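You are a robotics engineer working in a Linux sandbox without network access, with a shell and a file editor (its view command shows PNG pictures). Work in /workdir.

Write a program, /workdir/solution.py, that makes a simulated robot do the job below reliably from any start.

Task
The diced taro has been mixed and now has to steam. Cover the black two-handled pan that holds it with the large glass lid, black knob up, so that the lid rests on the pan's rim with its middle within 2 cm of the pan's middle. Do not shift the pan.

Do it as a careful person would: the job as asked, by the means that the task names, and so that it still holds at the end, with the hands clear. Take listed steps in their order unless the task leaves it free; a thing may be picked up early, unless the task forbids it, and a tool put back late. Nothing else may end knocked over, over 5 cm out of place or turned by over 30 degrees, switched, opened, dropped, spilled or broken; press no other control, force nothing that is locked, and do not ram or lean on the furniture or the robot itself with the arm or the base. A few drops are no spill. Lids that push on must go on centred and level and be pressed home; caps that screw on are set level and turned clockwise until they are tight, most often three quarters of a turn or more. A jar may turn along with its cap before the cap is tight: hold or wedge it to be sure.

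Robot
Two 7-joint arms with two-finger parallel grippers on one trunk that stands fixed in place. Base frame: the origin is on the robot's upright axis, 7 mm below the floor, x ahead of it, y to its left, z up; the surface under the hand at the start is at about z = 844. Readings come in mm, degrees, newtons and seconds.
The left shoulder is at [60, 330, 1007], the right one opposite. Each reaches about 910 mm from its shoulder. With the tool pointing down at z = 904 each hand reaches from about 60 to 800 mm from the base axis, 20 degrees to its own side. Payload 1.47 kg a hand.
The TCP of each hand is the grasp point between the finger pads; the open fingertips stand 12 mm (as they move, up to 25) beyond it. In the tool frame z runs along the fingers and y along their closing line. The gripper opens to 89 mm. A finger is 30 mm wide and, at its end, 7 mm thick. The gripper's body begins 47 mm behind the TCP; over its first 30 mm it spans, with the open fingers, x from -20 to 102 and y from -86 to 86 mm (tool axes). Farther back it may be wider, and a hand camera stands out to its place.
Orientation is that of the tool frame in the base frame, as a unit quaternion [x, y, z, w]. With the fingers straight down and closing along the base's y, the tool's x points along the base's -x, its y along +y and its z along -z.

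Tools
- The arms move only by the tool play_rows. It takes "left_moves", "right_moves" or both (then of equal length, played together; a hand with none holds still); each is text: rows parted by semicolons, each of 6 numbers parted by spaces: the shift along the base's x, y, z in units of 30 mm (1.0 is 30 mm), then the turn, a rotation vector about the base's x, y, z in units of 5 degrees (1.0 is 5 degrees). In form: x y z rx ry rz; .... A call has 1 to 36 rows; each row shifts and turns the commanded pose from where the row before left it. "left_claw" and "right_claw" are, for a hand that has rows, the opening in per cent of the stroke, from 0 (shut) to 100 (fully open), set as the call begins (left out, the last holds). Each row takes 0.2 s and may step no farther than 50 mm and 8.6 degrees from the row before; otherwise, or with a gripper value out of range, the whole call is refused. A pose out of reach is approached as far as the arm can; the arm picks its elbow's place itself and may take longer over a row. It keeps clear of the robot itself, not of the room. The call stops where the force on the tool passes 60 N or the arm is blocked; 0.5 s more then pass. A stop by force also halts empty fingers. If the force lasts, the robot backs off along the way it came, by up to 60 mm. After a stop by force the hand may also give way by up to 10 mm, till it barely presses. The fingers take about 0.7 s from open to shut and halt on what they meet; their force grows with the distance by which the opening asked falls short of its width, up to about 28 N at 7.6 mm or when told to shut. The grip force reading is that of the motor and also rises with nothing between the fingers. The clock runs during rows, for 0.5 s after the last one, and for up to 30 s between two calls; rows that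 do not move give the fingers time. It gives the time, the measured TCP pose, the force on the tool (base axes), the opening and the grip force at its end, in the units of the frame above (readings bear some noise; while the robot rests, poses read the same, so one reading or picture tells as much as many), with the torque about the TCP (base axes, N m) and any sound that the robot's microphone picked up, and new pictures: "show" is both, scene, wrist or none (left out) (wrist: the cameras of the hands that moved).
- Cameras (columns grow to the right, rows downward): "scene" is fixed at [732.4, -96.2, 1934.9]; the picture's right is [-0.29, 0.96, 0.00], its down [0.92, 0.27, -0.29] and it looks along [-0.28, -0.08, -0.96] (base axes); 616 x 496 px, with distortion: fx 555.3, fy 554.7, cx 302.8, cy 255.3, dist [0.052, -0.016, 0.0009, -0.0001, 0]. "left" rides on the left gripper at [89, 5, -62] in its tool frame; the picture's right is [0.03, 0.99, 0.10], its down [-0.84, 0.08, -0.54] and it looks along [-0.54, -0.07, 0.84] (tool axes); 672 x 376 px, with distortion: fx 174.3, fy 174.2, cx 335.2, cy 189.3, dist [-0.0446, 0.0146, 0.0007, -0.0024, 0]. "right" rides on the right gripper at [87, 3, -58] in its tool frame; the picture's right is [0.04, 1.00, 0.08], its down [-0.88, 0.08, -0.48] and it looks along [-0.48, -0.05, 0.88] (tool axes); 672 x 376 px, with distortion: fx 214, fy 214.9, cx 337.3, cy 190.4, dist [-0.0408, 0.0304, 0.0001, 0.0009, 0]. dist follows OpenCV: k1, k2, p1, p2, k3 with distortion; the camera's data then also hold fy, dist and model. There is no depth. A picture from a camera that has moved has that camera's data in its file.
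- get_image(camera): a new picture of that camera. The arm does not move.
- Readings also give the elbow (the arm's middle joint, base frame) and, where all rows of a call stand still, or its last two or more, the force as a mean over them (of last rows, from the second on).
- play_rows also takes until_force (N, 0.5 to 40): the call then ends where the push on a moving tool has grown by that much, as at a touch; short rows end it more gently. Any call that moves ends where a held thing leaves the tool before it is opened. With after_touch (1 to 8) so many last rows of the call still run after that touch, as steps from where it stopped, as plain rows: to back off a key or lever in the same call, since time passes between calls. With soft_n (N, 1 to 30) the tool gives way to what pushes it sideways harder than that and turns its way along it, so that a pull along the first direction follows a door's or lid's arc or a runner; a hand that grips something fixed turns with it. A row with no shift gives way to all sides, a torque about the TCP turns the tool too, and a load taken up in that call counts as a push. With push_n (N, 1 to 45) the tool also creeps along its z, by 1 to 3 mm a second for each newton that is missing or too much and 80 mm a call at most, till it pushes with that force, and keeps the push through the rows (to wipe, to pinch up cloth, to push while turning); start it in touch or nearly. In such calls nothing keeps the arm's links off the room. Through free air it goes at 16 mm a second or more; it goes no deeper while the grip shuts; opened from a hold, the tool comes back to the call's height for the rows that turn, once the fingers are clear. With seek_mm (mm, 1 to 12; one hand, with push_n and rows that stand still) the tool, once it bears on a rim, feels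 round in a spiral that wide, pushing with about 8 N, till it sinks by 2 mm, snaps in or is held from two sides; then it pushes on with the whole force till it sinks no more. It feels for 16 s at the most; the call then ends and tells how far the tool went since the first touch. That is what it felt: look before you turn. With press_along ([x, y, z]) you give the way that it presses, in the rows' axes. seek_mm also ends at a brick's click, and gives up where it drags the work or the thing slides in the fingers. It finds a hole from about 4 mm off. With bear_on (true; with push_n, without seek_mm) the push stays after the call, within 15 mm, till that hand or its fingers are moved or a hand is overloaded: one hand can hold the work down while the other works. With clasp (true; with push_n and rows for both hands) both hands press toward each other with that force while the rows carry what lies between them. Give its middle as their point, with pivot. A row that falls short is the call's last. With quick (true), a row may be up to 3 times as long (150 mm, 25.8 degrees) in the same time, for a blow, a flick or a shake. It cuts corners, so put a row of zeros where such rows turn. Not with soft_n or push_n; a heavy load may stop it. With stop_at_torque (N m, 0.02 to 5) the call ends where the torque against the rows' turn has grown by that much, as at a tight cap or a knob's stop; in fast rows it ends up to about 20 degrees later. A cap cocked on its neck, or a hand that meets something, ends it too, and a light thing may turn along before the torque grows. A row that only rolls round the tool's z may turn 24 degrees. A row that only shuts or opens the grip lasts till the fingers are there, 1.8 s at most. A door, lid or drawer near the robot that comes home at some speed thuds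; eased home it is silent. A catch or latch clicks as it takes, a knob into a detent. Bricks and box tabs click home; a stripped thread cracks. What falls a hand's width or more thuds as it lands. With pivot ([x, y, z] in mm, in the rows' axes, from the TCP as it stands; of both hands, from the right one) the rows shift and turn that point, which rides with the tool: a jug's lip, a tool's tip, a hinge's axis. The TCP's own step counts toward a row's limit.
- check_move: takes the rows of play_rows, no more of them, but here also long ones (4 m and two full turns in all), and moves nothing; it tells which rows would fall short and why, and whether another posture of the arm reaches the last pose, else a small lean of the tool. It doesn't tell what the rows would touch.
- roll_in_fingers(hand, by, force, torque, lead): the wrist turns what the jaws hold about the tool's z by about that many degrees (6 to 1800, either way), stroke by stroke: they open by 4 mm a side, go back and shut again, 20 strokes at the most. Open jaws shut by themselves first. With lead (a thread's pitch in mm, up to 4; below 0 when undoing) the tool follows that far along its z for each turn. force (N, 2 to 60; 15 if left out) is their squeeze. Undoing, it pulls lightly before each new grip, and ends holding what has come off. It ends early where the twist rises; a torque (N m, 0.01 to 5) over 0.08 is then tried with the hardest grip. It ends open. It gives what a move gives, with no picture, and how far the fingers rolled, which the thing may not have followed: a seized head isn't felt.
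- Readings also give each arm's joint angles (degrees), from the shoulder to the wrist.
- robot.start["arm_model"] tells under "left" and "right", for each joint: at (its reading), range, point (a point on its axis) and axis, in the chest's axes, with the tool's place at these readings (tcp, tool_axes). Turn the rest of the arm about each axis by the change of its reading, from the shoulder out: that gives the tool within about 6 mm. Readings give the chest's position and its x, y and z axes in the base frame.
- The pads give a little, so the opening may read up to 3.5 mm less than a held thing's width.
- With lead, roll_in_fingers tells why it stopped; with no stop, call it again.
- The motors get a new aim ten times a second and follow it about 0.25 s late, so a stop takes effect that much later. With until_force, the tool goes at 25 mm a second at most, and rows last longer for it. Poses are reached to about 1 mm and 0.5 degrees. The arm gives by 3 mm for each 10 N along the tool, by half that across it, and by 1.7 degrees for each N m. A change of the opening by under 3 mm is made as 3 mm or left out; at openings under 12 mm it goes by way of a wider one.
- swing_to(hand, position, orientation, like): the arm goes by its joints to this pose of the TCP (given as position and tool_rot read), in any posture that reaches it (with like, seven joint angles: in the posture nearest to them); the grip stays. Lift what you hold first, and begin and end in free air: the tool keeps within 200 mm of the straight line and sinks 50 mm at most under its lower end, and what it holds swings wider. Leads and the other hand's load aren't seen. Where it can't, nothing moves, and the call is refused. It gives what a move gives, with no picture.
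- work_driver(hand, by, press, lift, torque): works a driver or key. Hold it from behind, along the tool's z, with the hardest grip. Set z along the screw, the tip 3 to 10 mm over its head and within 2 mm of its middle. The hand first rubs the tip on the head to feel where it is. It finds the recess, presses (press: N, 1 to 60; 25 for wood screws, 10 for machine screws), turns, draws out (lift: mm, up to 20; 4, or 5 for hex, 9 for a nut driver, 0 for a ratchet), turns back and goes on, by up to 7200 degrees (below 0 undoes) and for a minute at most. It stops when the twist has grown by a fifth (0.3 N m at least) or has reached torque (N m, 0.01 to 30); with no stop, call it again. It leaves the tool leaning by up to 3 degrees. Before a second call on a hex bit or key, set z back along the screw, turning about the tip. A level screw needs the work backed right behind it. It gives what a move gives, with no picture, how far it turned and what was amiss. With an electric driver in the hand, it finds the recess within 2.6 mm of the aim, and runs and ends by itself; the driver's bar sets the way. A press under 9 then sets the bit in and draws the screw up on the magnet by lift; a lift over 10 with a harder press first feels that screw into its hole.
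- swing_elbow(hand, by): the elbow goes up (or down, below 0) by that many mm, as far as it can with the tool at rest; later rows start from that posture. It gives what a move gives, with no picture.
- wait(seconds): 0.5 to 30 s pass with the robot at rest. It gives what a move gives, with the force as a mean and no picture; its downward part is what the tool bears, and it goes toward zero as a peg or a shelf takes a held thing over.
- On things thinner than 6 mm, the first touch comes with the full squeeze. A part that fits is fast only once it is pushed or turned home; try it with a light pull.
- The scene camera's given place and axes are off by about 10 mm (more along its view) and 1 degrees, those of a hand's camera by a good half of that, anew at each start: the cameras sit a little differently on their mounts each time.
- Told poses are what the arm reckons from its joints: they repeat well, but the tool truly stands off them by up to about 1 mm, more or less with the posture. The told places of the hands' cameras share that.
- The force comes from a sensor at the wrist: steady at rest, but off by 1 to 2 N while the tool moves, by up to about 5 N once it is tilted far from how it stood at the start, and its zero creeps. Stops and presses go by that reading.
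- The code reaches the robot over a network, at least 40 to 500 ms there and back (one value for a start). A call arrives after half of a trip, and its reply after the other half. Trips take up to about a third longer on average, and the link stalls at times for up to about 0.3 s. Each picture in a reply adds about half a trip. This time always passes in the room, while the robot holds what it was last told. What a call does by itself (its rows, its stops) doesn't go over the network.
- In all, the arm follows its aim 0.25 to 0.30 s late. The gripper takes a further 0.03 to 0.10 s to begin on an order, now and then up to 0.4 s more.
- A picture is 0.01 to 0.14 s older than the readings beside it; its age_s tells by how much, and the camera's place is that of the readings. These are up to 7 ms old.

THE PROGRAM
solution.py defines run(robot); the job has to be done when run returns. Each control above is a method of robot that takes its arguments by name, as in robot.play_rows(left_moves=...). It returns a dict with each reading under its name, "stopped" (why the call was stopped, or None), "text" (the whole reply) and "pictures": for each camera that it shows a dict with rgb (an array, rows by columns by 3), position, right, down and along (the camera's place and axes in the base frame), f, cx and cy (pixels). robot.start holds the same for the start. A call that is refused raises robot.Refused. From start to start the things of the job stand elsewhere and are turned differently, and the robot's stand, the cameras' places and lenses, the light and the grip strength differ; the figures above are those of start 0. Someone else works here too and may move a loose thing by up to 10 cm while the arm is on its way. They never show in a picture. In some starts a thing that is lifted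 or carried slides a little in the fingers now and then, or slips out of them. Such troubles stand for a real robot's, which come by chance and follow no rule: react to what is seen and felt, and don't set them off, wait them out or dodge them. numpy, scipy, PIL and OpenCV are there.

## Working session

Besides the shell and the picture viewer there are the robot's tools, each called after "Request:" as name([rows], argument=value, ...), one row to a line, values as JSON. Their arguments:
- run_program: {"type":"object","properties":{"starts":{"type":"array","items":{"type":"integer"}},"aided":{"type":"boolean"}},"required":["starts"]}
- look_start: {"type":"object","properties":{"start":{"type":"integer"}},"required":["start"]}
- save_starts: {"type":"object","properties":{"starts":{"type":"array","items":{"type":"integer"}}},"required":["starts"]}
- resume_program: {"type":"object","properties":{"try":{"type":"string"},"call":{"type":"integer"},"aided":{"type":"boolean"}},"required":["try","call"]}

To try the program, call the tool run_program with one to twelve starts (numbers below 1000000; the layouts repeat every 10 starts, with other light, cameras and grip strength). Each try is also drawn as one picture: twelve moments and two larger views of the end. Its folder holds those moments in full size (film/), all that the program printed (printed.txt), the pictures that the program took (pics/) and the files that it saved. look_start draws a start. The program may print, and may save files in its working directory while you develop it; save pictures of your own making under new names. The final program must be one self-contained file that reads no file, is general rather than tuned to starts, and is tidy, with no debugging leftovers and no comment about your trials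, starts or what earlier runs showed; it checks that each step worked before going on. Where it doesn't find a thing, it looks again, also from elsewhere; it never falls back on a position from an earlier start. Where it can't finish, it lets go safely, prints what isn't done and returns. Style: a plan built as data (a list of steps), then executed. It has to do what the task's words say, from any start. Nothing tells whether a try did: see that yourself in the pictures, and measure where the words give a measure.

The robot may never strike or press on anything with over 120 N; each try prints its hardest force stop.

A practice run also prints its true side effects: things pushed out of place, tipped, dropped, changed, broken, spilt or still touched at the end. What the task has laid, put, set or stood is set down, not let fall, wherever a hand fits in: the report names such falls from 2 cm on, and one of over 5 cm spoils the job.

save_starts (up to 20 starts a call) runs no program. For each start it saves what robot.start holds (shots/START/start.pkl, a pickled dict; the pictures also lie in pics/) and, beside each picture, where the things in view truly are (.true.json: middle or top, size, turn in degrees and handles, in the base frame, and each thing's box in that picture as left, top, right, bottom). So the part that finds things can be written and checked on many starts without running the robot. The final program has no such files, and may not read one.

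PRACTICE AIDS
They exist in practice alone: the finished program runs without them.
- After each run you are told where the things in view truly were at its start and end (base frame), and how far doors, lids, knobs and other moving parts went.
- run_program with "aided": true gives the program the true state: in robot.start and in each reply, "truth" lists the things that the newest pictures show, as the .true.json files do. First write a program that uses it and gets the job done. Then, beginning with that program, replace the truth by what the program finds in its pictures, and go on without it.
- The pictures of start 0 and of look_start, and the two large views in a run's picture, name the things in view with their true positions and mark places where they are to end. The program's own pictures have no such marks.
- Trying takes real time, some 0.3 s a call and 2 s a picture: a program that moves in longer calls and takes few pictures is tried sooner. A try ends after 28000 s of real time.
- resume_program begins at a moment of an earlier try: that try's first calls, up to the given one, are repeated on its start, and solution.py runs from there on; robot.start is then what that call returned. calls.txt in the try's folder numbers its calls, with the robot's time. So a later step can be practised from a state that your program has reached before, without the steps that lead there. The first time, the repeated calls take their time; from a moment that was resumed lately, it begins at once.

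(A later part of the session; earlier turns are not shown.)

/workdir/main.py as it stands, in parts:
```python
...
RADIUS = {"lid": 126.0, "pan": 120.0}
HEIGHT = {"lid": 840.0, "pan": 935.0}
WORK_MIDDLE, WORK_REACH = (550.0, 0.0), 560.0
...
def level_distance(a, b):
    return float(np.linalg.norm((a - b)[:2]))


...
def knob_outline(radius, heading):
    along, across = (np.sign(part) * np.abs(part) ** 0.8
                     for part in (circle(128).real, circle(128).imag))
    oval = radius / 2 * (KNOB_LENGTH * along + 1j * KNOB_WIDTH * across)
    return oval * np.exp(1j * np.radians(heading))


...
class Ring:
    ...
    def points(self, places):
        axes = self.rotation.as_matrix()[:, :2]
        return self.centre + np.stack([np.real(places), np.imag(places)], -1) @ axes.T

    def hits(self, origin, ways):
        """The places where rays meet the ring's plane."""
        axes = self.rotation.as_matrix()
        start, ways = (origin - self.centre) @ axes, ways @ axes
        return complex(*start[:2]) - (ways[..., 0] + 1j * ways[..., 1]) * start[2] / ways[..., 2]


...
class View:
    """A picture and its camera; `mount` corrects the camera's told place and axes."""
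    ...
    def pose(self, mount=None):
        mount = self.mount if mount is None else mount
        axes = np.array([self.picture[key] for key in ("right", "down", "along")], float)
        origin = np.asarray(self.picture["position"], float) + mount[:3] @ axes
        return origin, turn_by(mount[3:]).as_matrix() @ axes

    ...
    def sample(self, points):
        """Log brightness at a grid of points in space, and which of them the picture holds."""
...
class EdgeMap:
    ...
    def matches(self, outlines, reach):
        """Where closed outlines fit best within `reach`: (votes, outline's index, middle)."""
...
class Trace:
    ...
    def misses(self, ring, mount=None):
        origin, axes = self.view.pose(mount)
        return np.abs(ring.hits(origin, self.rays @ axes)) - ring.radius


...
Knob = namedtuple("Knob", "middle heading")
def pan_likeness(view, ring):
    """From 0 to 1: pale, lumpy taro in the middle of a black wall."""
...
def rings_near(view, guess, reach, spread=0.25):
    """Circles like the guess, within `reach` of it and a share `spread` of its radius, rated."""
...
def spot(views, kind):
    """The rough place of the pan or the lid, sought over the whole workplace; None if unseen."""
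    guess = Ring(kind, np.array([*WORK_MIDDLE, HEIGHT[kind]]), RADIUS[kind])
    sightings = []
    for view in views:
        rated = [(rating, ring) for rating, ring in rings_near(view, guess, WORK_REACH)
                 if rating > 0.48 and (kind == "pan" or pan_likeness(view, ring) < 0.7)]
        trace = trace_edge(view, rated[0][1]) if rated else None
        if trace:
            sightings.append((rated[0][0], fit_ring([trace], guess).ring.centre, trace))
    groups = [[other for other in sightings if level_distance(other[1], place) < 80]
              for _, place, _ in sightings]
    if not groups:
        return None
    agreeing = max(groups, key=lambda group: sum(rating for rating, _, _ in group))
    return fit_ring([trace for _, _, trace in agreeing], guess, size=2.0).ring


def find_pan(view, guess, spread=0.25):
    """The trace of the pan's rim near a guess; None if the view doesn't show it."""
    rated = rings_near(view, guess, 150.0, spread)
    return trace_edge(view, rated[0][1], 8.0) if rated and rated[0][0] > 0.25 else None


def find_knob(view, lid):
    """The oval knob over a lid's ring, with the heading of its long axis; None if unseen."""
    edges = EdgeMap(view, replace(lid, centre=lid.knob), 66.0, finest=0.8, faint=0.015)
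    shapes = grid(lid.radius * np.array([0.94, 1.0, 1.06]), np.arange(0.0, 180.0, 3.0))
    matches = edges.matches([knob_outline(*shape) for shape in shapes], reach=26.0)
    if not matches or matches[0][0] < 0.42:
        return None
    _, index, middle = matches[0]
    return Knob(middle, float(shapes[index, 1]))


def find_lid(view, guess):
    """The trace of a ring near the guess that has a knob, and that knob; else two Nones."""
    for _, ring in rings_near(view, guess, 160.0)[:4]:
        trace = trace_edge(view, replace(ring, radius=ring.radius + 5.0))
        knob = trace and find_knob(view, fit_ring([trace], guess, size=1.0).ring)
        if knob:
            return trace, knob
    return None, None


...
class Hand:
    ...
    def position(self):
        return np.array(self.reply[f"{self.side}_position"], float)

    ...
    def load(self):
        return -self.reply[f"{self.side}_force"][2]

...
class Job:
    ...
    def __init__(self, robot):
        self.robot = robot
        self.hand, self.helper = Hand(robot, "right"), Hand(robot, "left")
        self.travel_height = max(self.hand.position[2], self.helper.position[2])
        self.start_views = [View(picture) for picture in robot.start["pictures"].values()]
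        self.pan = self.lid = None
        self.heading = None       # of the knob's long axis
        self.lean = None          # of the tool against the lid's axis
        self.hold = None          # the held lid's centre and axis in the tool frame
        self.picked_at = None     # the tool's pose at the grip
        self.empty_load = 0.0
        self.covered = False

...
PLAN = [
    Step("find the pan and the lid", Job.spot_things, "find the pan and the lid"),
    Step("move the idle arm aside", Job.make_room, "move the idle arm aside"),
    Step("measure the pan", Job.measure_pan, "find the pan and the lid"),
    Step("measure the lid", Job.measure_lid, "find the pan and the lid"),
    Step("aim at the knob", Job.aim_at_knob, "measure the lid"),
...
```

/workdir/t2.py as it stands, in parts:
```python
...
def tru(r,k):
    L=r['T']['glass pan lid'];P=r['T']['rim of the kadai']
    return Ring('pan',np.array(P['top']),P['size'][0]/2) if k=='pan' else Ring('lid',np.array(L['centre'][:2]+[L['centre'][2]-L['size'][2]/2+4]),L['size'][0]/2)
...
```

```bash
            print(f"Setback in '{step.name}': {trouble}.")
            setbacks[step.name] += 1
            try:
                job.free_hand()
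            except (Setback, robot.Refused) as more:
                print(f"Setback in freeing the hand: {more}.")
            if setbacks[step.name] >= TRIES:
                print("Not done: " + ", ".join(names[index:]) + ".")
                return
            index = names.index(getattr(trouble, "resume_at", None) or step.resume_at)
    offset = level_distance(job.lid.centre, job.pan.centre)
    print(f"Done: the lid rests on the rim, {offset:.0f} mm from the pan's middle.")
E
cat > t5.py <<'E'
import glob,pickle,sys,time,numpy as np
import main
from main import *
np.set_printoptions(precision=1,suppress=True,linewidth=200)
exec('def tru'+open('t2.py').read().split('def tru')[1].split('ks=[]')[0])
om=EdgeMap.matches;KV=[]
def mm(self,o,reach):
    r=om(self,o,reach)
    if reach==26: KV.append(round(r[0][0],2) if r else 0)
    return r
EdgeMap.matches=mm
F=lambda a:'['+' '.join('%.1f'%v for v in a)+']'
for f in sorted(glob.glob('runs/003*/log.pkl')):
    log=pickle.load(open(f,'rb'));D=dict(log[::-1]);E=dict(log);KV.clear()
    m=np.zeros(6);V=lambda r:View(r['pictures']['right'],m)
    g=tru(D['p1'],'pan');g0=Ring('pan',g.centre+[20,20,15],120)
    tr=[find_pan(V(D[t]),g0) for t in['p1','p2','p3']]
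    pan,e,m[:]=fit_ring(tr,g0,calibrate=True)
    neg=find_lid(V(D['p3']),replace(pan,kind='lid',radius=126))[1];neg=(neg,max(KV));KV.clear()
    def survey(rs):
        g=tru(rs[0],'lid');g0=Ring('lid',g.centre+[20,20,15],126)
        tr=[find_lid(V(r),g0)[0] for r in rs];fit=fit_ring(tr,g0,tip=8);e0=fit.error
        for sl in 8,4: tr=[trace_edge(t.view,fit.ring,sl) for t in tr];fit=fit_ring(tr,fit.ring,tip=8)
        f2=fit_ring(tr,replace(fit.ring,tip=np.zeros(2)))
        print('lid',F(d(f2.ring,g)),F([e0,f2.error,fit.ring.tilt]),end=' ');return f2.ring,f2.ring.centre-g.centre
    print(f[9:-8],'pan',F(d(pan,g)),neg,end=' ')
    lid,b=survey([D['l1'],D['l2']])
    if 'start9' not in f: survey([E['e2'],E['e1']])
    g=tru(E['l3'],'lid');T,k=find_lid(V(E['l3']),lid);o=[F(d(fit_ring([T],lid,size=.01).ring,g)[:3]-b),(k.heading-E['l3']['T']['glass pan lid']['yaw']+90)%180-90];print(KV)
    for t in['grip','lift','lift2','over','down']:
        g=tru(E[t],'lid');R=Rotation.from_quat(E[t]['right_tool_rot']);y=R.apply([0,1,0]);h=np.degrees(np.arctan2(y[0],-y[1]))
        t0=time.time();l=follow_held_lid(V(E[t]),replace(lid,centre=g.centre+b+[0,0,8]+3*level_direction(h)),h);o.append(t+F(np.r_[d(l,g)[:3]-b,l.tilt]))
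    print('   ',*o,'%.1fs'%(time.time()-t0))
E
time python3 t5.py
cat > t6.py <<'E'
import json,pickle,sys,time,numpy as np
from main import *
for s in map(int,sys.argv[1:]):
    st=pickle.load(open(f'shots/{s}/start.pkl','rb'));th={}
    for c in ['scene','left','right']:
        for t in json.load(open(f'shots/{s}/pics/000_{c}.true.json'))['things']: th[t['name']]=t
    L=th['glass pan lid'];tr={'lid':np.array(L['centre'][:2]+[L['foot_top_z'][0]+4]),'pan':np.array(th['rim of the kadai']['top'])}
    vs=[View(p) for p in st['pictures'].values()];t0=time.time()
    print(s,[(lambda r:r and np.round(r.centre-tr[k]).astype(int).tolist())(spot(vs,k)) for k in tr],end=' | ')
E
time python3 t6.py $(seq 0 19)
```

```text
start0 pan [-0.5 -0.2 10.0 -3.2] (None, 0.41) lid [0.4 1.0 8.4 -1.2] [0.5 0.5 0.3] 0 [[-6, 20, 40], [-83, 168, 652]] | 1 [[-14, -12, 16], [-11, 73, 732]] | 2 [[61, 31, 405], [17, -6, 32]] | 3 [[62, -109, 397], [-75, -12, 724]] | 4 [[-9, 14, 16], [-267, 103, 636]] | 5 [[-3, 4, -12], [-87, 11, 711]] | 6 [[-6, -5, 14], [-74, 134, 659]] | 7 [[47, -80, 385], [-6, -10, 1]] | 8 [[55, -27, 212], [-131, 109, 606]] | 9 [[-8, -16, 2], [-99, -40, 703]] | 10 [[3, -126, 414], [-75, 62, 648]] | 11 [[-1, -96, 185], [-156, -78, 729]] | 12 [[2, 0, 0], [6, 1, 26]] | 13 [[-2, -14, 16], [-220, 70, 675]] | 14 [[2, -3, 23], [-82, 105, 672]] | 15 [[5, 12, 32], [-96, 108, 696]] | 16 [[-3, 8, 1], [11, -2, 47]] | 17 [[-26, -13, 47], [-121, 14, 668]] | 18 [[41, -14, 374], [-250, 133, 590]] | 19 [[16, 20, 20], [-356, 182, 682]] | Traceback (most recent call last):
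  File "/workdir/t5.py", line 28, in <module>
    if 'start9' not in f: survey([E['e2'],E['e1']])
                          ~~~~~~^^^^^^^^^^^^^^^^^^^
  File "/workdir/t5.py", line 22, in survey
    tr=[find_lid(V(r),g0)[0] for r in rs];fit=fit_ring(tr,g0,tip=8);e0=fit.error
                                              ~~~~~~~~^^^^^^^^^^^^^
  File "/workdir/main.py", line 316, in fit_ring
    ring, mount = unpack(least_squares(residuals, np.zeros(len(doubt)), x_scale="jac").x)
                         ~~~~~~~~~~~~~^^^^^^^^^^^^^^^^^^^^^^^^^^^^^^^^^^^^^^^^^^^^^^^^
    return func(*args, **kwargs)
    vector_fun = VectorFunction(
        fun_wrapped,
    ...<6 lines>...
        workers=workers
    )
    self._update_fun()
    ~~~~~~~~~~~~~~~~^^
    self.f = self.fun_wrapped(xp_copy(self.x))
             ~~~~~~~~~~~~~~~~^^^^^^^^^^^^^^^^^
    return np.atleast_1d(self.fun(x))
                         ~~~~~~~~^^^
    return self.f(x, *self.args, **self.kwargs)
           ~~~~~~^^^^^^^^^^^^^^^^^^^^^^^^^^^^^^
  File "/workdir/main.py", line 313, in residuals
    misses = np.concatenate([trace.misses(*unpack(values)) for trace in traces])
                             ^^^^^^^^^^^^
AttributeError: 'NoneType' object has no attribute 'misses'

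real	0m2.882s
user	0m3.830s
sys	0m0.449s

real	0m56.445s
user	0m57.353s
sys	0m7.523s
```

```bash
cd /workdir; python3 - <<'E'
s=open('main.py').read()
s=s.replace('''        return np.abs(ring.hits(origin, self.rays @ axes)) - ring.radius
''','''        return RADIUS[ring.kind] * (np.abs(ring.hits(origin, self.rays @ axes)) / ring.radius - 1)
''')
a=s.index('    sightings = []');b=s.index('def find_pan')
s=s[:a]+'''    sightings = []
    for view in views:
        origin = view.pose()[0]
        for rating, ring in rings_near(view, guess, WORK_REACH):
            place = origin + (ring.centre - origin) * guess.radius / ring.radius
            if rating > 0.48 and (kind == "pan" or pan_likeness(view, ring) < 0.7):
                sightings.append((place, rating, np.linalg.norm(place - origin) ** -2))
                break
    if not sightings:
        return None
    groups = [[other for other in sightings if level_distance(other[0], place) < 80]
              for place, _, _ in sightings]
    places, _, weights = zip(*max(groups, key=lambda group: sum(seen[1] for seen in group)))
    centre = np.average(places, axis=0, weights=weights)
    centre[2] = np.clip(centre[2], HEIGHT[kind] - 70.0, HEIGHT[kind] + 70.0)
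    return replace(guess, centre=centre)


'''+s[b:]
open('main.py','w').write(s)
s=open('t5.py').read()
s=s.replace("tr=[find_lid(V(r),g0)[0] for r in rs];fit","tr=[find_lid(V(r),g0)[0] for r in rs]\n        if not all(tr): print('MISS',[bool(t) for t in tr],end=' ');return\n        fit")
open('t5.py','w').write(s)
E
export OMP_NUM_THREADS=1 OPENBLAS_NUM_THREADS=1; python3 t6.py $(seq 0 19) > o6.txt 2>&1 & python3 t5.py 2>&1 | tail -30; wait; cat o6.txt
```

```text
start0 pan [-0.5 -0.2 10.0 -3.2] (None, 0.4) lid [0.4 1.0 8.4 -1.1] [0.5 0.5 0.3] MISS [False, True] [0.55, 0.62, 0.32, 0.41, 0.74, 0.7]
    [0.2 -0.7 -0.1] 0.0 grip[0.1 -0.5 0.0 0.0] lift[0.1 -0.5 1.0 0.5] lift2[-0.5 -0.1 1.0 0.0] over[0.3 -2.0 -0.0 0.0] down[0.4 -2.5 0.5 0.5] 0.4s
start1 pan [1.2 0.4 9.3 -2.8] (None, 0.37) lid [0.7 0.3 9.4 -0.7] [0.6 0.6 0.7] MISS [False, True] [0.61, 0.7, 0, 0, 0.82, 0.78]
    [-0.1 -0.4 0.7] -2.0 grip[-0.2 1.6 1.0 0.5] lift[-0.2 1.6 1.0 1.0] lift2[-0.2 2.1 0.0 0.5] over[1.2 -0.7 0.0 1.0] down[1.7 -0.6 0.0 0.5] 0.3s
start12 pan [-0.2 0.5 16.4 -4.2] (None, 0.37) lid [-1.2 0.5 14.4 -0.3] [0.6 0.8 1.2] lid [-0.6 0.5 13.2 0.2] [1.0 1.0 1.4] [0.66, 0.85, 0.6, 0.78, 0.84]
    [1.2 -1.2 -0.4] -1.0 grip[2.1 -0.7 -0.5 0.0] lift[1.5 -0.3 -0.5 0.5] lift2[1.7 -1.3 -0.5 0.5] over[0.6 -0.3 -1.5 0.0] down[0.9 -1.3 -0.5 0.5] 0.4s
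start16 pan [-0.3 -0.7 4.9 -4.5] (None, 0.34) lid [-0.1 0.1 3.8 -0.7] [0.6 0.6 0.9] lid [-0.7 -0.1 2.3 -1.1] [0.9 1.0 0.6] [0.59, 0.59, 0.86, 0.83, 0.67]
    [-1.6 0.1 -0.6] -2.0 grip[-0.4 -0.9 0.0 0.5] lift[0.7 -0.8 0.5 0.0] lift2[-0.5 0.2 0.0 0.5] over[0.7 -0.9 -0.5 1.0] down[0.2 -1.0 -1.5 1.5] 0.4s
start18 pan [-0.8 -0.9 17.5 -3.7] (None, 0.34) lid [-0.8 -0.4 14.7 -0.7] [0.4 0.5 0.5] MISS [False, True] [0.65, 0.68, 0.86, 0.75]
    [0.1 -0.5 0.3] 0.0 grip[0.7 0.3 1.0 0.5] lift[1.3 0.6 1.0 0.0] lift2[1.5 1.0 1.5 0.0] over[0.7 -0.8 0.0 0.0] down[0.5 0.1 0.5 0.5] 0.3s
start2 pan [-0.2 -1.0 14.2 -3.9] (None, 0.38) lid [-0.5 -0.9 12.0 -0.0] [0.6 0.6 0.9] lid [-1.0 -0.6 11.7 0.4] [1.0 1.0 0.7] [0.43, 0.53, 0.83, 0.72, 0.62]
    [0.5 -0.1 -0.1] 2.0 grip[1.0 0.1 0.5 0.0] lift[-0.1 1.0 1.5 0.5] lift2[1.4 0.7 1.0 1.0] over[0.0 0.0 -0.5 0.5] down[-0.8 -0.8 0.0 0.5] 0.3s
start3 pan [-1.1 -0.3 -1.2 -3.8] (Knob(middle=array([ 756. ,  -58.9, 1016.9]), heading=93.0), 0.43) lid [-1.5 -0.5 -2.0 -0.9] [0.7 0.6 0.6] lid [-1.5 -1.6 -1.0 -2.5] [0.9 1.2 1.7] [0.59, 0.58, 0.48, 0.75, 0.62]
    [-0.5 0.7 -0.6] 0.0 grip[1.5 0.3 0.0 0.5] lift[1.6 0.8 0.0 0.0] lift2[-0.4 0.5 -1.0 1.0] over[1.1 -0.1 -1.5 0.5] down[0.9 0.4 -3.0 0.0] 0.4s
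start4 pan [-3.0 0.5 10.5 -4.0] (None, 0.39) lid [-2.1 -0.5 8.6 -0.6] [0.4 0.5 0.6] MISS [False, True] [0.65, 0.58, 0.2, 0, 0, 0.68, 0.6]
    [0.7 -1.1 -0.9] 2.0 grip[1.0 -1.5 -0.0 0.0] lift[0.5 -1.0 0.5 0.0] lift2[1.5 -0.5 -0.0 0.0] over[0.6 -0.4 -0.5 0.0] down[0.5 0.1 -1.5 0.0] 0.3s
start5 pan [-1.8 -0.3 3.7 -3.8] (Knob(middle=array([ 784.5, -121.5,  998.5]), heading=102.0), 0.42) lid [-1.3 -1.0 1.5 -0.9] [0.6 0.6 0.2] lid [-2.4 -0.6 1.1 -1.4] [0.7 0.8 1.6] [0.64, 0.44, 0.52, 0.78, 0.59]
    [-0.2 -0.4 -0.4] 1.0 grip[-0.1 -1.1 0.0 0.5] lift[0.0 0.0 0.0 0.5] lift2[0.7 0.2 0.5 0.5] over[-0.3 1.0 -1.0 0.5] down[-0.6 0.3 -1.0 0.5] 0.3s
start7 pan [0.2 -1.0 3.6 -3.5] (None, 0.39) lid [0.8 0.9 0.9 -1.0] [0.6 0.5 0.6] MISS [False, True] [0.57, 0.55, 0.32, 0.78, 0.73]
    [-1.2 0.4 -0.3] -1.0 grip[0.3 -0.7 0.0 0.0] lift[-1.1 -0.1 -0.5 0.5] lift2[-0.8 -0.7 0.5 1.0] over[-0.4 -1.8 0.5 0.5] down[0.5 -1.4 0.5 0.0] 0.4s
start8 pan [0.1 -0.4 6.3 -3.7] (None, 0.36) lid [-0.8 0.4 2.2 -0.3] [0.4 0.4 0.2] MISS [False, True] [0.72, 0.58, 0.77, 0.73]
    [-0.2 -0.6 0.3] 3.0 grip[1.4 -0.5 1.5 0.5] lift[1.0 -1.5 1.5 0.5] lift2[0.5 -0.2 2.5 0.5] over[0.7 -0.8 1.5 0.0] down[0.7 -0.8 1.0 1.0] 0.3s
start9 pan [-1.6 -0.7 12.3 -4.1] (None, 0.36) lid [-0.9 -0.5 11.5 -1.3] [0.8 0.8 0.2] [0.56, 0.6, 0.72]
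    [-0.6 1.0 -0.7] 1.0 grip[1.5 -0.2 0.5 0.5] lift[0.5 -0.1 0.0 0.5] lift2[3.1 0.6 3.0 0.0] over[13.7 4.4 -16.8 12.0] down[-6.0 -3.0 9.1 2.5] 0.3s
0 [[-2, 8, 0], [-19, 8, 15]] | 1 [[2, 3, -29], [-12, -8, 2]] | 2 [[0, -10, 17], [17, -5, 34]] | 3 [[0, 0, -5], [-29, -12, -1]] | 4 [[-8, 0, 6], [-8, 11, 5]] | 5 [[-11, 8, -5], [8, 3, 2]] | 6 [[-7, -1, 15], [-22, 1, 25]] | 7 [[0, -1, -12], [-15, -11, 13]] | 8 [[-1, 4, -3], [20, -13, 31]] | 9 [[1, 3, -7], [-4, -11, -5]] | 10 [[-3, 5, 10], [-19, -4, 15]] | 11 [[8, 4, -21], [-18, -5, -21]] | 12 [[-1, -2, -2], [6, 1, 24]] | 13 [[11, -6, -36], [-4, -16, 15]] | 14 [[2, 1, -1], [-4, 1, 5]] | 15 [[4, 2, -18], [-4, 12, -16]] | 16 [[-2, 3, 5], [13, -2, 47]] | 17 [[-2, 0, -6], [-31, -13, 31]] | 18 [[-5, -4, 12], [-15, -4, 10]] | 19 [[5, 0, -16], [14, 16, 27]] | 
```

```bash
cd /workdir; python3 - <<'E'
s=open('main.py').read()
a=s.index('    matches = edges.matches([knob_outline');b=s.index('def find_lid')
s=s[:a]+'''    outlines = [knob_outline(*shape) for shape in shapes]
    for votes, index, middle in edges.matches(outlines, reach=26.0)[:2]:
        inside = np.outer(np.linspace(0.4, 0.8, 8), outlines[index])
        top, seen = view.sample(replace(lid, centre=middle).points(inside))
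        fine, broad = (ndimage.gaussian_filter(top, (1.5, blur), mode=("nearest", "wrap"))
                       for blur in (1.5, 6.0))
        if votes > 0.3 and seen.mean() > 0.7 and np.median(np.abs(fine - broad)) < 0.022:
            return Knob(middle, float(shapes[index, 1]))
    return None


'''+s[b:]
s=s.replace("        self.empty_load = 0.0\n","        self.first_drop = 0.0     # the knob under the TCP at the grip\n        self.empty_load = 0.0\n")
open('main.py','w').write(s)
open('maindbg.py','w').write(s.replace("        if votes > 0.3 and","        LL.append((round(votes,2),round(float(np.median(np.abs(fine - broad))),3)))\n        if votes > 0.3 and")+'\nLL=[]\n')
E
cat > t7.py <<'E'
import glob,pickle
from maindbg import *
exec('def tru'+open('t2.py').read().split('def tru')[1].split('ks=[]')[0])
N=[];P=[]
for f in sorted(glob.glob('runs/003*/log.pkl')):
    E=dict(pickle.load(open(f,'rb')))
    for t in ['p1','p3']:
        LL.clear();find_knob(View(E[t]['pictures']['right']),replace(tru(E[t],'pan'),kind='lid'));N+=LL
    for t in ['l1','l2','l3','e1'][:3 if 'start9' in f else 4]:
        LL.clear();find_lid(View(E[t]['pictures']['right']),tru(E[t],'lid'));P+=LL[:1]
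print(np.percentile(N,[0,10,50,100],axis=0).T,np.percentile(P,[0,10,50,90,100],axis=0).T)
E
python3 t7.py
cat > wrap.py <<'E'


_run = run
def run(robot):
    import pickle
    log = []
    fm = lambda r: r and ' '.join('%.1f' % v for v in [*r.centre, r.radius, r.tilt])
    class R:
        start = robot.start; Refused = robot.Refused
        def __getattr__(s, n):
            def f(**k):
                r = getattr(robot, n)(**k); log.append((n, k, r)); return r
            return f
    def wrapped(step):
        def act(job):
            try: step.action(job)
            finally:
                T = {}
                for n, k, r in log:
                    if n == 'STEP': continue
                    tr = r.get('truth') or []
                    for t in (tr['things'] if isinstance(tr, dict) else tr): T[t['name']] = t
                L = T.get('glass pan lid'); h = job.hand
                print('%-10s t%.0f lid[%s] h%s pan[%s] tcp%s op%.0f F%.1f' % (step.name[:10], h.reply['time'], fm(job.lid), job.heading and round(job.heading), fm(job.pan), h.position.round().astype(int).tolist(), h.opening, h.load), L and (L['centre'], L['yaw'], L['tilt']) or '')
                log.append(('STEP', step.name, dict(mount=h.mount, lid=job.lid and vars(job.lid), pan=job.pan and vars(job.pan))))
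        return step._replace(action=act)
    PLAN[:] = [wrapped(s) for s in PLAN]
    try: _run(R())
    finally: pickle.dump([('start', {}, robot.start)] + log, open('log.pkl', 'wb'))
E
cat main.py wrap.py > solution.py
```

```text
[[0.31   0.33   0.365  0.46  ]
 [0.008  0.0345 0.065  0.103 ]] [[0.44   0.57   0.66   0.802  0.85  ]
 [0.003  0.0046 0.007  0.01   0.016 ]]
```

Request:
run_program(starts=[1,9,3,16], aided=true)

```text
start 1: the program ran to its end; ended at 74 s after 21 calls; force stops 0; side effects: none; picture: runs/004_start1/film.png
truly, at the start (base frame, mm): glass pan lid middle [366.0, 54.0, 840.0], turned -100.0 degrees; rim of the kadai top [729.0, -179.0, 908.0], turned 163.0 degrees; front left burner knob middle [516.0, 11.0, 824.0], turned to 0.0 degrees (shut 0.0, open 180.0); back left burner knob middle [510.0, -68.0, 824.0], turned to 0.0 degrees (shut 0.0, open 180.0); middle burner knob middle [505.0, -147.0, 824.0], turned to 0.0 degrees (shut 0.0, open 180.0); back right burner knob middle [499.0, -226.0, 824.0], turned to 0.0 degrees (shut 0.0, open 180.0); front right burner knob middle [493.0, -305.0, 824.0], turned to 0.0 degrees (shut 0.0, open 180.0); large burner cap middle [654.0, 93.0, 820.0], turned -93.0 degrees; trivet middle [441.0, 412.0, 817.0], turned -126.0 degrees
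truly, at the end (base frame, mm): glass pan lid middle [729.0, -178.0, 940.0], turned -168.0 degrees; rim of the kadai top [729.0, -179.0, 908.0], turned 163.0 degrees; trivet middle [441.0, 412.0, 817.0], turned -126.0 degrees; dish cloth middle [457.0, 716.0, 821.0], its own corners [[436.0, 744.0, 810.0], [392.0, 682.0, 822.0], [425.0, 622.0, 811.0], [533.0, 719.0, 810.0]], 37% lying open; wooden spatula middle [569.0, -625.0, 817.0], turned -10.0 degrees
truly, parts that move: front left burner knob turns from 0 (shut) to 180 (open) degrees: 0 at the start, 0 to 0 on the way, 0 at the end; back left burner knob turns from 0 (shut) to 180 (open) degrees: 0 at the start, 0 to 0 on the way, 0 at the end; middle burner knob turns from 0 (shut) to 180 (open) degrees: 0 at the start, 0 to 0 on the way, 0 at the end; back right burner knob turns from 0 (shut) to 180 (open) degrees: 0 at the start, 0 to 0 on the way, 0 at the end; front right burner knob turns from 0 (shut) to 180 (open) degrees: 0 at the start, 0 to 0 on the way, 0 at the end; glass hob cover turns from 0 (shut) to 93 (open) degrees: 87.2 at the start, 87.2 to 87.2 on the way, 87.2 at the end
find the p t0 lid[368.0 57.0 783.6 126.0 0.0] hNone pan[716.6 -186.7 910.3 120.0 0.0] tcp[354, -167, 1185] op89 F-0.0 
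move the i t0 lid[368.0 57.0 783.6 126.0 0.0] hNone pan[716.6 -186.7 910.3 120.0 0.0] tcp[354, -167, 1185] op89 F-0.0 ([366.0, 54.0, 840.0], -100.0, 0)
measure th t24 lid[368.0 57.0 783.6 126.0 0.0] hNone pan[729.5 -178.8 918.1 118.6 0.0] tcp[678, -198, 1031] op89 F-0.1 ([366.0, 54.0, 840.0], -100.0, 0)
measure th t30 lid[366.3 53.8 821.1 124.3 0.0] h78 pan[729.5 -178.8 918.1 118.6 0.0] tcp[336, 8, 964] op89 F0.2 ([366.0, 54.0, 840.0], -100.0, 0)
aim at the t34 lid[366.2 53.6 821.9 124.3 0.0] h80 pan[729.5 -178.8 918.1 118.6 0.0] tcp[366, 52, 935] op64 F0.1 ([366.0, 54.0, 840.0], -100.0, 0)
straddle t t42 lid[366.2 53.6 821.9 124.3 0.0] h80 pan[729.5 -178.8 918.1 118.6 0.0] tcp[366, 52, 868] op64 F-0.0 ([366.0, 54.0, 840.0], -100.0, 0)
grip the k t44 lid[367.3 54.9 821.9 124.3 1.0] h80 pan[729.5 -178.8 918.1 118.6 0.0] tcp[366, 52, 869] op38 F-0.1 ([366.0, 54.0, 840.0], -100.0, 0)
take the l t46 lid[366.7 55.3 838.3 124.3 1.1] h80 pan[729.5 -178.8 918.1 118.6 0.0] tcp[366, 52, 885] op38 F5.7 ([366.0, 54.0, 856.0], -100.0, 0)
lift the l t49 lid[366.6 53.4 967.4 124.3 1.5] h80 pan[729.5 -178.8 918.1 118.6 0.0] tcp[366, 52, 1019] op38 F5.6 ([366.0, 53.0, 985.0], -100.0, 0)
carry the  t54 lid[729.9 -178.2 969.1 124.3 1.4] h80 pan[729.9 -178.5 918.2 118.6 0.0] tcp[727, -178, 1025] op38 F5.6 ([729.0, -178.0, 988.0], -167.0, 0)
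lower the  t59 lid[729.1 -178.4 921.1 124.3 0.8] h80 pan[729.9 -178.5 918.2 118.6 0.0] tcp[727, -178, 977] op38 F5.0 ([728.0, -178.0, 940.0], -168.0, 0)
let go     t63 lid[729.1 -178.4 921.1 124.3 0.8] h80 pan[729.9 -178.5 918.2 118.6 0.0] tcp[727, -178, 1047] op71 F-0.0 ([729.0, -178.0, 940.0], -168.0, 0)
check the  t68 lid[728.6 -177.5 918.3 125.0 0.0] h9 pan[729.9 -178.5 918.2 118.6 0.0] tcp[677, -197, 1067] op89 F0.1 ([729.0, -178.0, 940.0], -168.0, 0)
take the h t74 lid[728.6 -177.5 918.3 125.0 0.0] h9 pan[729.9 -178.5 918.2 118.6 0.0] tcp[329, -560, 1184] op89 F0.1 ([729.0, -178.0, 940.0], -168.0, 0)
Done: the lid rests on the rim, 2 mm from the pan's middle.

start 9: the program ran to its end; ended at 77 s after 22 calls; force stops 0; side effects: none; picture: runs/004_start9/film.png
truly, at the start (base frame, mm): glass pan lid middle [366.0, -46.0, 856.0], turned -7.0 degrees; rim of the kadai top [763.0, -104.0, 924.0], turned 24.0 degrees; front right burner knob middle [544.0, -266.0, 839.0], turned to 0.0 degrees (shut 0.0, open 180.0); back right burner knob middle [536.0, -187.0, 839.0], turned to 0.0 degrees (shut 0.0, open 180.0); front left burner knob middle [512.0, 50.0, 839.0], turned to 0.0 degrees (shut 0.0, open 180.0); trivet middle [348.0, 310.0, 833.0], turned -109.0 degrees; middle burner knob middle [528.0, -108.0, 839.0], turned to 0.0 degrees (shut 0.0, open 180.0); back left burner knob middle [520.0, -29.0, 839.0], turned to 0.0 degrees (shut 0.0, open 180.0); large burner cap middle [633.0, 153.0, 836.0], turned -84.0 degrees; medium burner cap middle [684.0, -343.0, 836.0], turned -84.0 degrees; black kadai pan middle [763.0, -104.0, 899.0], turned 24.0 degrees
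truly, at the end (base frame, mm): glass pan lid middle [763.0, -104.0, 956.0], turned 17.0 degrees; dish cloth middle [331.0, 736.0, 837.0], its own corners [[306.0, 761.0, 825.0], [273.0, 692.0, 837.0], [316.0, 638.0, 827.0], [405.0, 752.0, 825.0]], 37% lying open; trivet middle [348.0, 310.0, 833.0], turned -109.0 degrees; steel serving bowl middle [538.0, 748.0, 860.0], turned -84.0 degrees; steel cup of turmeric middle [657.0, -687.0, 841.0], turned -84.0 degrees; wooden spatula middle [674.0, -546.0, 833.0], turned 4.0 degrees; front right burner knob middle [544.0, -266.0, 839.0], turned to 0.0 degrees (shut 0.0, open 180.0)
truly, parts that move: front right burner knob turns from 0 (shut) to 180 (open) degrees: 0 at the start, 0 to 0 on the way, 0 at the end; back right burner knob turns from 0 (shut) to 180 (open) degrees: 0 at the start, 0 to 0 on the way, 0 at the end; front left burner knob turns from 0 (shut) to 180 (open) degrees: 0 at the start, 0 to 0 on the way, 0 at the end; middle burner knob turns from 0 (shut) to 180 (open) degrees: 0 at the start, 0 to 0 on the way, 0 at the end; back left burner knob turns from 0 (shut) to 180 (open) degrees: 0 at the start, 0 to 0 on the way, 0 at the end; glass hob cover turns from 0 (shut) to 93 (open) degrees: 93 at the start, 93 to 93 on the way, 93 at the end
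find the p t0 lid[367.0 -43.0 821.0 126.0 0.0] hNone pan[758.7 -115.2 919.0 120.0 0.0] tcp[420, -281, 1098] op89 F-0.0 
move the i t0 lid[367.0 -43.0 821.0 126.0 0.0] hNone pan[758.7 -115.2 919.0 120.0 0.0] tcp[420, -281, 1098] op89 F-0.0 ([366.0, -46.0, 856.0], -7.0, 0)
measure th t24 lid[367.0 -43.0 821.0 126.0 0.0] hNone pan[761.9 -104.9 936.7 118.3 0.0] tcp[700, -119, 1054] op89 F-0.0 ([366.0, -46.0, 856.0], -7.0, 0)
measure th t30 lid[366.0 -46.2 838.5 125.0 0.0] h171 pan[761.9 -104.9 936.7 118.3 0.0] tcp[317, -83, 982] op89 F-0.1 ([366.0, -46.0, 856.0], -7.0, 0)
aim at the t37 lid[365.4 -46.0 839.0 125.0 0.0] h-6 pan[761.9 -104.9 936.7 118.3 0.0] tcp[364, -46, 952] op64 F0.3 ([366.0, -46.0, 856.0], -7.0, 0)
straddle t t45 lid[365.4 -46.0 839.0 125.0 0.0] h-6 pan[761.9 -104.9 936.7 118.3 0.0] tcp[364, -46, 885] op64 F0.2 ([366.0, -46.0, 856.0], -7.0, 0)
grip the k t47 lid[366.3 -46.8 839.5 125.0 0.0] h-6 pan[761.9 -104.9 936.7 118.3 0.0] tcp[364, -46, 885] op38 F0.2 ([366.0, -46.0, 856.0], -7.0, 0)
take the l t49 lid[366.4 -47.0 854.2 125.0 0.5] h-6 pan[761.9 -104.9 936.7 118.3 0.0] tcp[364, -46, 901] op38 F5.7 ([366.0, -46.0, 871.0], -7.0, 0)
lift the l t52 lid[366.0 -47.2 992.4 125.0 0.6] h-6 pan[761.9 -104.9 936.7 118.3 0.0] tcp[364, -47, 1038] op38 F5.8 ([366.0, -47.0, 1009.0], -7.0, 0)
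carry the  t57 lid[762.1 -104.8 991.0 125.0 0.4] h-6 pan[763.0 -104.7 936.8 118.3 0.0] tcp[760, -105, 1038] op38 F5.5 ([761.0, -104.0, 1009.0], 17.0, 0)
lower the  t62 lid[763.4 -104.6 938.6 125.0 0.2] h-6 pan[763.0 -104.7 936.8 118.3 0.0] tcp[761, -105, 985] op38 F4.9 ([763.0, -104.0, 956.0], 17.0, 0)
let go     t66 lid[763.4 -104.6 938.6 125.0 0.2] h-6 pan[763.0 -104.7 936.8 118.3 0.0] tcp[760, -105, 1055] op71 F0.3 ([763.0, -104.0, 956.0], 17.0, 0)
check the  t71 lid[762.6 -105.0 937.7 125.2 0.0] h18 pan[763.0 -104.7 936.8 118.3 0.0] tcp[704, -119, 1084] op89 F0.4 ([763.0, -104.0, 956.0], 17.0, 0)
take the h t77 lid[762.6 -105.0 937.7 125.2 0.0] h18 pan[763.0 -104.7 936.8 118.3 0.0] tcp[330, -560, 1102] op89 F-0.0 ([763.0, -104.0, 956.0], 17.0, 0)
Done: the lid rests on the rim, 1 mm from the pan's middle.

start 3: the program ran to its end; ended at 257 s after 76 calls; force stops 0; side effects: none; picture: runs/004_start3/film.png
truly, at the start (base frame, mm): glass pan lid middle [306.0, -9.0, 850.0], turned -6.0 degrees; rim of the kadai top [710.0, -62.0, 920.0], turned 17.0 degrees; front left burner knob middle [469.0, 92.0, 833.0], turned to 0.0 degrees (shut 0.0, open 180.0); back left burner knob middle [476.0, 12.0, 833.0], turned to 0.0 degrees (shut 0.0, open 180.0); back right burner knob middle [490.0, -149.0, 833.0], turned to 0.0 degrees (shut 0.0, open 180.0); front right burner knob middle [497.0, -229.0, 833.0], turned to 0.0 degrees (shut 0.0, open 180.0); middle burner knob middle [483.0, -68.0, 833.0], turned to 0.0 degrees (shut 0.0, open 180.0); large burner cap middle [594.0, 195.0, 830.0], turned -85.0 degrees; left pan support middle [707.0, 208.0, 836.0], turned -85.0 degrees
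truly, at the end (base frame, mm): glass pan lid middle [713.0, -61.0, 952.0], turned 21.0 degrees; rim of the kadai top [712.0, -61.0, 920.0], turned 17.0 degrees; trivet middle [292.0, 487.0, 827.0], turned -43.0 degrees; dish cloth middle [298.0, 791.0, 831.0], its own corners [[273.0, 816.0, 819.0], [239.0, 747.0, 832.0], [281.0, 691.0, 821.0], [374.0, 806.0, 819.0]], 37% lying open; steel serving bowl middle [508.0, 799.0, 855.0], turned -85.0 degrees; steel cup of turmeric middle [603.0, -657.0, 836.0], turned -85.0 degrees
truly, parts that move: front left burner knob turns from 0 (shut) to 180 (open) degrees: 0 at the start, 0 to 0 on the way, 0 at the end; back left burner knob turns from 0 (shut) to 180 (open) degrees: 0 at the start, 0 to 0 on the way, 0 at the end; back right burner knob turns from 0 (shut) to 180 (open) degrees: 0 at the start, 0 to 0.5 on the way, 0.5 at the end; front right burner knob turns from 0 (shut) to 180 (open) degrees: 0 at the start, 0 to 0 on the way, 0 at the end; middle burner knob turns from 0 (shut) to 180 (open) degrees: 0 at the start, 0 to 0 on the way, 0 at the end; glass hob cover turns from 0 (shut) to 93 (open) degrees: 89.3 at the start, 89.3 to 89.3 on the way, 89.3 at the end
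 lid over the pan': the arm stopped in row 10 (right hand): the held thing left the tool; the commanded pose is now the measured one.
measure th t156 lid[714.5 -63.3 914.5 126.7 0.0] h168 pan[708.8 -62.6 918.1 120.3 0.0] tcp[557, -75, 1153] op89 F-0.5 ([422.0, -37.0, 867.0], -5.0, 9)
Setback in 'measure the lid': the lid isn't where it was expected.
find the p t174 lid[422.9 -39.3 827.3 126.0 0.0] h168 pan[705.6 -66.4 921.0 120.0 0.0] tcp[330, -560, 1158] op89 F0.6 ([422.0, -37.0, 867.0], -5.0, 9)
move the i t174 lid[422.9 -39.3 827.3 126.0 0.0] h168 pan[705.6 -66.4 921.0 120.0 0.0] tcp[330, -560, 1158] op89 F0.6 ([422.0, -37.0, 867.0], -5.0, 9)
measure th t204 lid[422.9 -39.3 827.3 126.0 0.0] h168 pan[711.2 -62.2 917.8 120.5 0.0] tcp[656, -87, 1046] op89 F0.9 ([422.0, -37.0, 867.0], -5.0, 9)
measure th t210 lid[425.7 -37.6 837.1 126.2 8.1] h177 pan[711.2 -62.2 917.8 120.5 0.0] tcp[398, -73, 990] op89 F0.8 ([422.0, -37.0, 867.0], -5.0, 9)
aim at the t216 lid[426.7 -37.1 836.5 126.2 8.1] h-3 pan[711.2 -62.2 917.8 120.5 0.0] tcp[410, -39, 949] op64 F0.5 ([422.0, -37.0, 867.0], -5.0, 9)
straddle t t224 lid[426.7 -37.1 836.5 126.2 8.1] h-3 pan[711.2 -62.2 917.8 120.5 0.0] tcp[417, -40, 896] op64 F0.3 ([422.0, -37.0, 867.0], -5.0, 9)
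grip the k t226 lid[426.1 -38.2 836.0 126.2 8.1] h-3 pan[711.2 -62.2 917.8 120.5 0.0] tcp[416, -39, 895] op39 F0.8 ([422.0, -39.0, 866.0], -5.0, 8)
take the l t229 lid[426.2 -37.8 852.1 126.2 7.9] h-3 pan[711.2 -62.2 917.8 120.5 0.0] tcp[417, -39, 912] op39 F6.2 ([422.0, -39.0, 883.0], -5.0, 8)
lift the l t232 lid[417.6 -40.0 971.1 126.2 1.5] h-3 pan[711.2 -62.2 917.8 120.5 0.0] tcp[417, -39, 1032] op39 F5.9 ([418.0, -40.0, 997.0], -4.0, 2)
carry the  t236 lid[712.0 -65.7 971.9 126.2 3.0] h-3 pan[711.5 -62.0 917.9 120.5 0.0] tcp[711, -61, 1034] op39 F6.2 ([713.0, -63.0, 992.0], 20.0, 6)
lower the  t240 lid[710.9 -59.5 920.4 126.2 0.5] h-3 pan[711.5 -62.0 917.9 120.5 0.0] tcp[710, -58, 1006] op39 F4.5 ([712.0, -60.0, 963.0], 20.0, 5)
let go     t245 lid[710.9 -59.5 920.4 126.2 0.5] h-3 pan[711.5 -62.0 917.9 120.5 0.0] tcp[710, -59, 1075] op72 F1.1 ([713.0, -61.0, 952.0], 21.0, 0)
check the  t251 lid[711.8 -62.0 919.9 126.6 0.0] h21 pan[711.5 -62.0 917.9 120.5 0.0] tcp[665, -84, 1070] op89 F0.7 ([713.0, -61.0, 952.0], 21.0, 0)
take the h t257 lid[711.8 -62.0 919.9 126.6 0.0] h21 pan[711.5 -62.0 917.9 120.5 0.0] tcp[330, -561, 1158] op89 F0.3 ([713.0, -61.0, 952.0], 21.0, 0)
Done: the lid rests on the rim, 0 mm from the pan's middle.

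start 16: the program ran to its end; ended at 92 s after 23 calls; force stops 0; side effects: none; picture: runs/004_start16/film.png
truly, at the start (base frame, mm): glass pan lid middle [372.0, 92.0, 883.0], turned -22.0 degrees; rim of the kadai top [773.0, -160.0, 954.0], turned -91.0 degrees; front left burner knob middle [552.0, 28.0, 866.0], turned to 0.0 degrees (shut 0.0, open 180.0); back left burner knob middle [544.0, -55.0, 866.0], turned to 0.0 degrees (shut 0.0, open 180.0); back right burner knob middle [528.0, -219.0, 866.0], turned to 0.0 degrees (shut 0.0, open 180.0); middle burner knob middle [536.0, -137.0, 866.0], turned to 0.0 degrees (shut 0.0, open 180.0); front right burner knob middle [520.0, -301.0, 866.0], turned to 0.0 degrees (shut 0.0, open 180.0); large burner cap middle [696.0, 108.0, 862.0], turned -96.0 degrees
truly, at the end (base frame, mm): glass pan lid middle [774.0, -159.0, 987.0], turned -163.0 degrees; trivet middle [502.0, 518.0, 859.0], turned -106.0 degrees; dish cloth middle [508.0, 763.0, 863.0], its own corners [[488.0, 793.0, 851.0], [441.0, 730.0, 864.0], [473.0, 666.0, 852.0], [588.0, 764.0, 851.0]], 37% lying open; steel cup of turmeric middle [549.0, -752.0, 868.0], turned -96.0 degrees
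truly, parts that move: front left burner knob turns from 0 (shut) to 180 (open) degrees: 0 at the start, 0 to 0 on the way, 0 at the end; back left burner knob turns from 0 (shut) to 180 (open) degrees: 0 at the start, 0 to 0 on the way, 0 at the end; back right burner knob turns from 0 (shut) to 180 (open) degrees: 0 at the start, 0 to 0 on the way, 0 at the end; middle burner knob turns from 0 (shut) to 180 (open) degrees: 0 at the start, 0 to 0 on the way, 0 at the end; front right burner knob turns from 0 (shut) to 180 (open) degrees: 0 at the start, 0 to 0 on the way, 0 at the end; glass hob cover turns from 0 (shut) to 93 (open) degrees: 86.9 at the start, 86.9 to 86.9 on the way, 86.9 at the end
find the p t0 lid[369.7 94.9 858.8 126.0 0.0] hNone pan[785.6 -161.9 1000.9 120.0 0.0] tcp[355, -166, 1192] op89 F-0.0 
move the i t0 lid[369.7 94.9 858.8 126.0 0.0] hNone pan[785.6 -161.9 1000.9 120.0 0.0] tcp[355, -166, 1192] op89 F-0.0 ([372.0, 92.0, 883.0], -22.0, 0)
measure th t24 lid[369.7 94.9 858.8 126.0 0.0] hNone pan[771.7 -160.6 961.1 121.5 0.0] tcp[694, -183, 1091] op89 F0.2 ([372.0, 92.0, 883.0], -22.0, 0)
measure th t30 lid[371.7 92.1 857.7 130.2 0.0] h153 pan[771.7 -160.6 961.1 121.5 0.0] tcp[334, 32, 1010] op89 F0.1 ([372.0, 92.0, 883.0], -22.0, 0)
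aim at the t38 lid[372.1 92.5 857.2 130.2 0.0] h154 pan[771.7 -160.6 961.1 121.5 0.0] tcp[373, 92, 973] op64 F-0.6 ([372.0, 92.0, 883.0], -22.0, 0)
straddle t t46 lid[372.1 92.5 857.2 130.2 0.0] h154 pan[771.7 -160.6 961.1 121.5 0.0] tcp[373, 92, 912] op64 F-0.4 ([372.0, 92.0, 883.0], -22.0, 0)
grip the k t48 lid[371.1 94.1 858.2 130.2 1.0] h154 pan[771.7 -160.6 961.1 121.5 0.0] tcp[373, 92, 912] op40 F-0.4 ([372.0, 93.0, 883.0], -22.0, 0)
take the l t50 lid[370.8 93.8 874.3 130.2 1.0] h154 pan[771.7 -160.6 961.1 121.5 0.0] tcp[373, 92, 928] op40 F5.4 ([372.0, 92.0, 899.0], -22.0, 0)
lift the l t53 lid[371.3 93.8 1016.2 130.2 1.0] h154 pan[771.7 -160.6 961.1 121.5 0.0] tcp[373, 92, 1070] op40 F5.1 ([372.0, 92.0, 1041.0], -22.0, 0)
carry the  t60 lid[769.3 -160.4 1015.1 130.2 0.7] h154 pan[773.0 -159.6 961.2 121.5 0.0] tcp[768, -159, 1070] op40 F5.7 ([770.0, -159.0, 1041.0], -163.0, 1)
lower the  t66 lid[773.8 -159.5 960.2 130.2 0.4] h154 pan[773.0 -159.6 961.2 121.5 0.0] tcp[772, -159, 1016] op40 F3.4 ([774.0, -159.0, 987.0], -163.0, 0)
let go     t71 lid[773.8 -159.5 960.2 130.2 0.4] h154 pan[773.0 -159.6 961.2 121.5 0.0] tcp[772, -158, 1086] op71 F0.3 ([774.0, -159.0, 987.0], -163.0, 0)
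check the  t86 lid[772.8 -159.1 963.2 120.2 0.0] h15 pan[773.0 -159.6 961.2 121.5 0.0] tcp[709, -173, 1078] op89 F0.2 ([774.0, -159.0, 987.0], -163.0, 0)
take the h t92 lid[772.8 -159.1 963.2 120.2 0.0] h15 pan[773.0 -159.6 961.2 121.5 0.0] tcp[330, -560, 1191] op89 F-0.1 ([774.0, -159.0, 987.0], -163.0, 0)
Done: the lid rests on the rim, 1 mm from the pan's middle.
```

```bash
cd /workdir; head -20 runs/004_start3/printed.txt | sed 's/pan\[[^]]*\]//' | cut -c1-170 | tail -17; python3 - <<'E'
import pickle,cv2,numpy as np
log=pickle.load(open('runs/004_start3/log.pkl','rb'))
ims=[]
for i,(n,k,r) in enumerate(log):
    if n=='STEP' and k[:4] in('lift','carr','lowe'):
        p=log[i-1][2].get('pictures',{}).get('right')
        if p is not None: ims.append(p['rgb'][...,::-1])
cv2.imwrite('pics/a.png',np.hstack(ims[-3:]))
for n,k,r in log[:9]:
    if n=='play_rows': print(r['time'],[v.count(';')+1 for a,v in k.items() if 'moves' in a],r['right_position'],r['right_joint angles'],r['left_joint angles'],r['text'].split('\n')[19:])
E
```

```text
measure th t32 lid[304.7 -9.8 818.9 126.7 0.0] h171  tcp[275, -53, 969] op89 F0.8 ([306.0, -9.0, 850.0], -6.0, 0)
aim at the t39 lid[304.0 -8.9 818.5 126.7 0.0] h-6  tcp[304, -8, 932] op64 F0.4 ([306.0, -9.0, 850.0], -6.0, 0)
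straddle t t47 lid[304.0 -8.9 818.5 126.7 0.0] h-6  tcp[303, -9, 879] op64 F0.4 ([305.0, -9.0, 850.0], -6.0, 0)
grip the k t49 lid[305.0 -8.6 819.5 126.7 0.0] h-6  tcp[304, -8, 879] op39 F0.2 ([306.0, -9.0, 850.0], -6.0, 0)
take the l t52 lid[305.1 -8.7 835.9 126.7 0.5] h-6  tcp[304, -8, 896] op39 F6.2 ([306.0, -9.0, 867.0], -6.0, 0)
lift the l t55 lid[304.8 -8.9 963.0 126.7 0.6] h-6  tcp[303, -8, 1033] op39 F6.1 ([305.0, -9.0, 994.0], -6.0, 1)
Setback in 'lift the lid': the lid has slid in the fingers.
measure th t75 lid[304.7 -8.9 819.3 126.7 0.0] h174  tcp[275, -52, 967] op89 F0.9 ([306.0, -8.0, 850.0], -6.0, 0)
aim at the t81 lid[304.2 -8.1 819.0 126.7 0.0] h-4  tcp[303, -8, 932] op64 F0.3 ([306.0, -8.0, 850.0], -6.0, 0)
straddle t t89 lid[304.2 -8.1 819.0 126.7 0.0] h-4  tcp[303, -8, 879] op64 F0.6 ([306.0, -8.0, 850.0], -6.0, 0)
grip the k t92 lid[305.2 -8.7 820.0 126.7 0.0] h-4  tcp[302, -8, 879] op39 F0.4 ([305.0, -8.0, 850.0], -6.0, 0)
take the l t95 lid[305.7 -8.8 836.0 126.7 0.4] h-4  tcp[303, -9, 895] op39 F6.1 ([306.0, -9.0, 866.0], -6.0, 0)
lift the l t97 lid[305.7 -8.8 836.0 126.7 0.4] h-4  tcp[303, -10, 993] op24 F0.8 ([306.0, -8.0, 850.0], -6.0, 0)
Setback in 'lift the lid': the arm stopped in row 5 (right hand): the held thing left the tool; the commanded pose is now the measured one.
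measure th t109 lid[304.6 -8.6 819.4 126.6 0.0] h174  tcp[275, -51, 969] op89 F1.0 ([306.0, -8.0, 850.0], -6.0, 0)
aim at the t115 lid[304.0 -7.9 818.9 126.6 0.0] h-6  tcp[303, -8, 933] op64 F0.1 ([306.0, -8.0, 850.0], -6.0, 0)
straddle t t124 lid[304.0 -7.9 818.9 126.6 0.0] h-6  tcp[302, -8, 879] op64 F0.5 ([306.0, -8.0, 850.0], -6.0, 0)
8.5 [27] [346.6, -182.8, 1158.5] [64.9, -31.1, -24.7, 110.5, -12.6, 98.0, -138.4] [12.8, -29.6, -41.5, 104.7, -9.3, 97.5, -86.2] ["left joints allow a turn about the tool's z of: [150.0, -280.0]", 'chest position: [-0.1, -0.1, 1007.1]', 'chest axes: [[1.0, 0.0, 0.0], [0.0, 1.0, 0.0], [0.0, 0.0, 1.0]]']
13.8 [22] [511.4, -120.8, 1118.0] [51.3, -4.6, -35.3, 101.4, 21.8, 75.1, -76.2] [12.8, -29.6, -41.5, 104.7, -9.3, 97.5, -86.3] ["right joints allow a turn about the tool's z of: [250.0, -100.0]", 'chest position: [-0.1, -0.1, 1007.1]', 'chest axes: [[1.0, 0.0, 0.0], [0.0, 1.0, 0.0], [0.0, 0.0, 1.0]]']
20.8 [29] [553.6, -150.9, 1118.0] [37.2, 1.6, -7.4, 95.3, -24.3, 76.2, 76.8] [12.8, -29.6, -41.5, 104.7, -9.3, 97.5, -86.3] ["right joints allow a turn about the tool's z of: [90.0, -250.0]", 'chest position: [-0.1, -0.1, 1007.1]', 'chest axes: [[1.0, 0.0, 0.0], [0.0, 1.0, 0.0], [0.0, 0.0, 1.0]]']
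25.1 [15] [654.0, -86.9, 1044.6] [26.0, 13.7, -4.2, 96.0, 1.3, 45.4, -0.6] [12.8, -29.5, -41.6, 104.7, -9.3, 97.4, -86.3] ["right joints allow a turn about the tool's z of: [180.0, -180.0]", 'chest position: [-0.1, -0.1, 1007.1]', 'chest axes: [[1.0, 0.0, 0.0], [0.0, 1.0, 0.0], [0.0, 0.0, 1.0]]']
29.3 [14] [347.4, -156.8, 1035.3] [32.5, -47.8, -6.4, 152.3, 7.4, 52.7, -28.7] [12.8, -29.5, -41.6, 104.7, -9.3, 97.4, -86.3] ["right joints allow a turn about the tool's z of: [250.0, -200.0]", 'chest position: [-0.1, -0.1, 1007.1]', 'chest axes: [[1.0, 0.0, 0.0], [0.0, 1.0, 0.0], [0.0, 0.0, 1.0]]']
```

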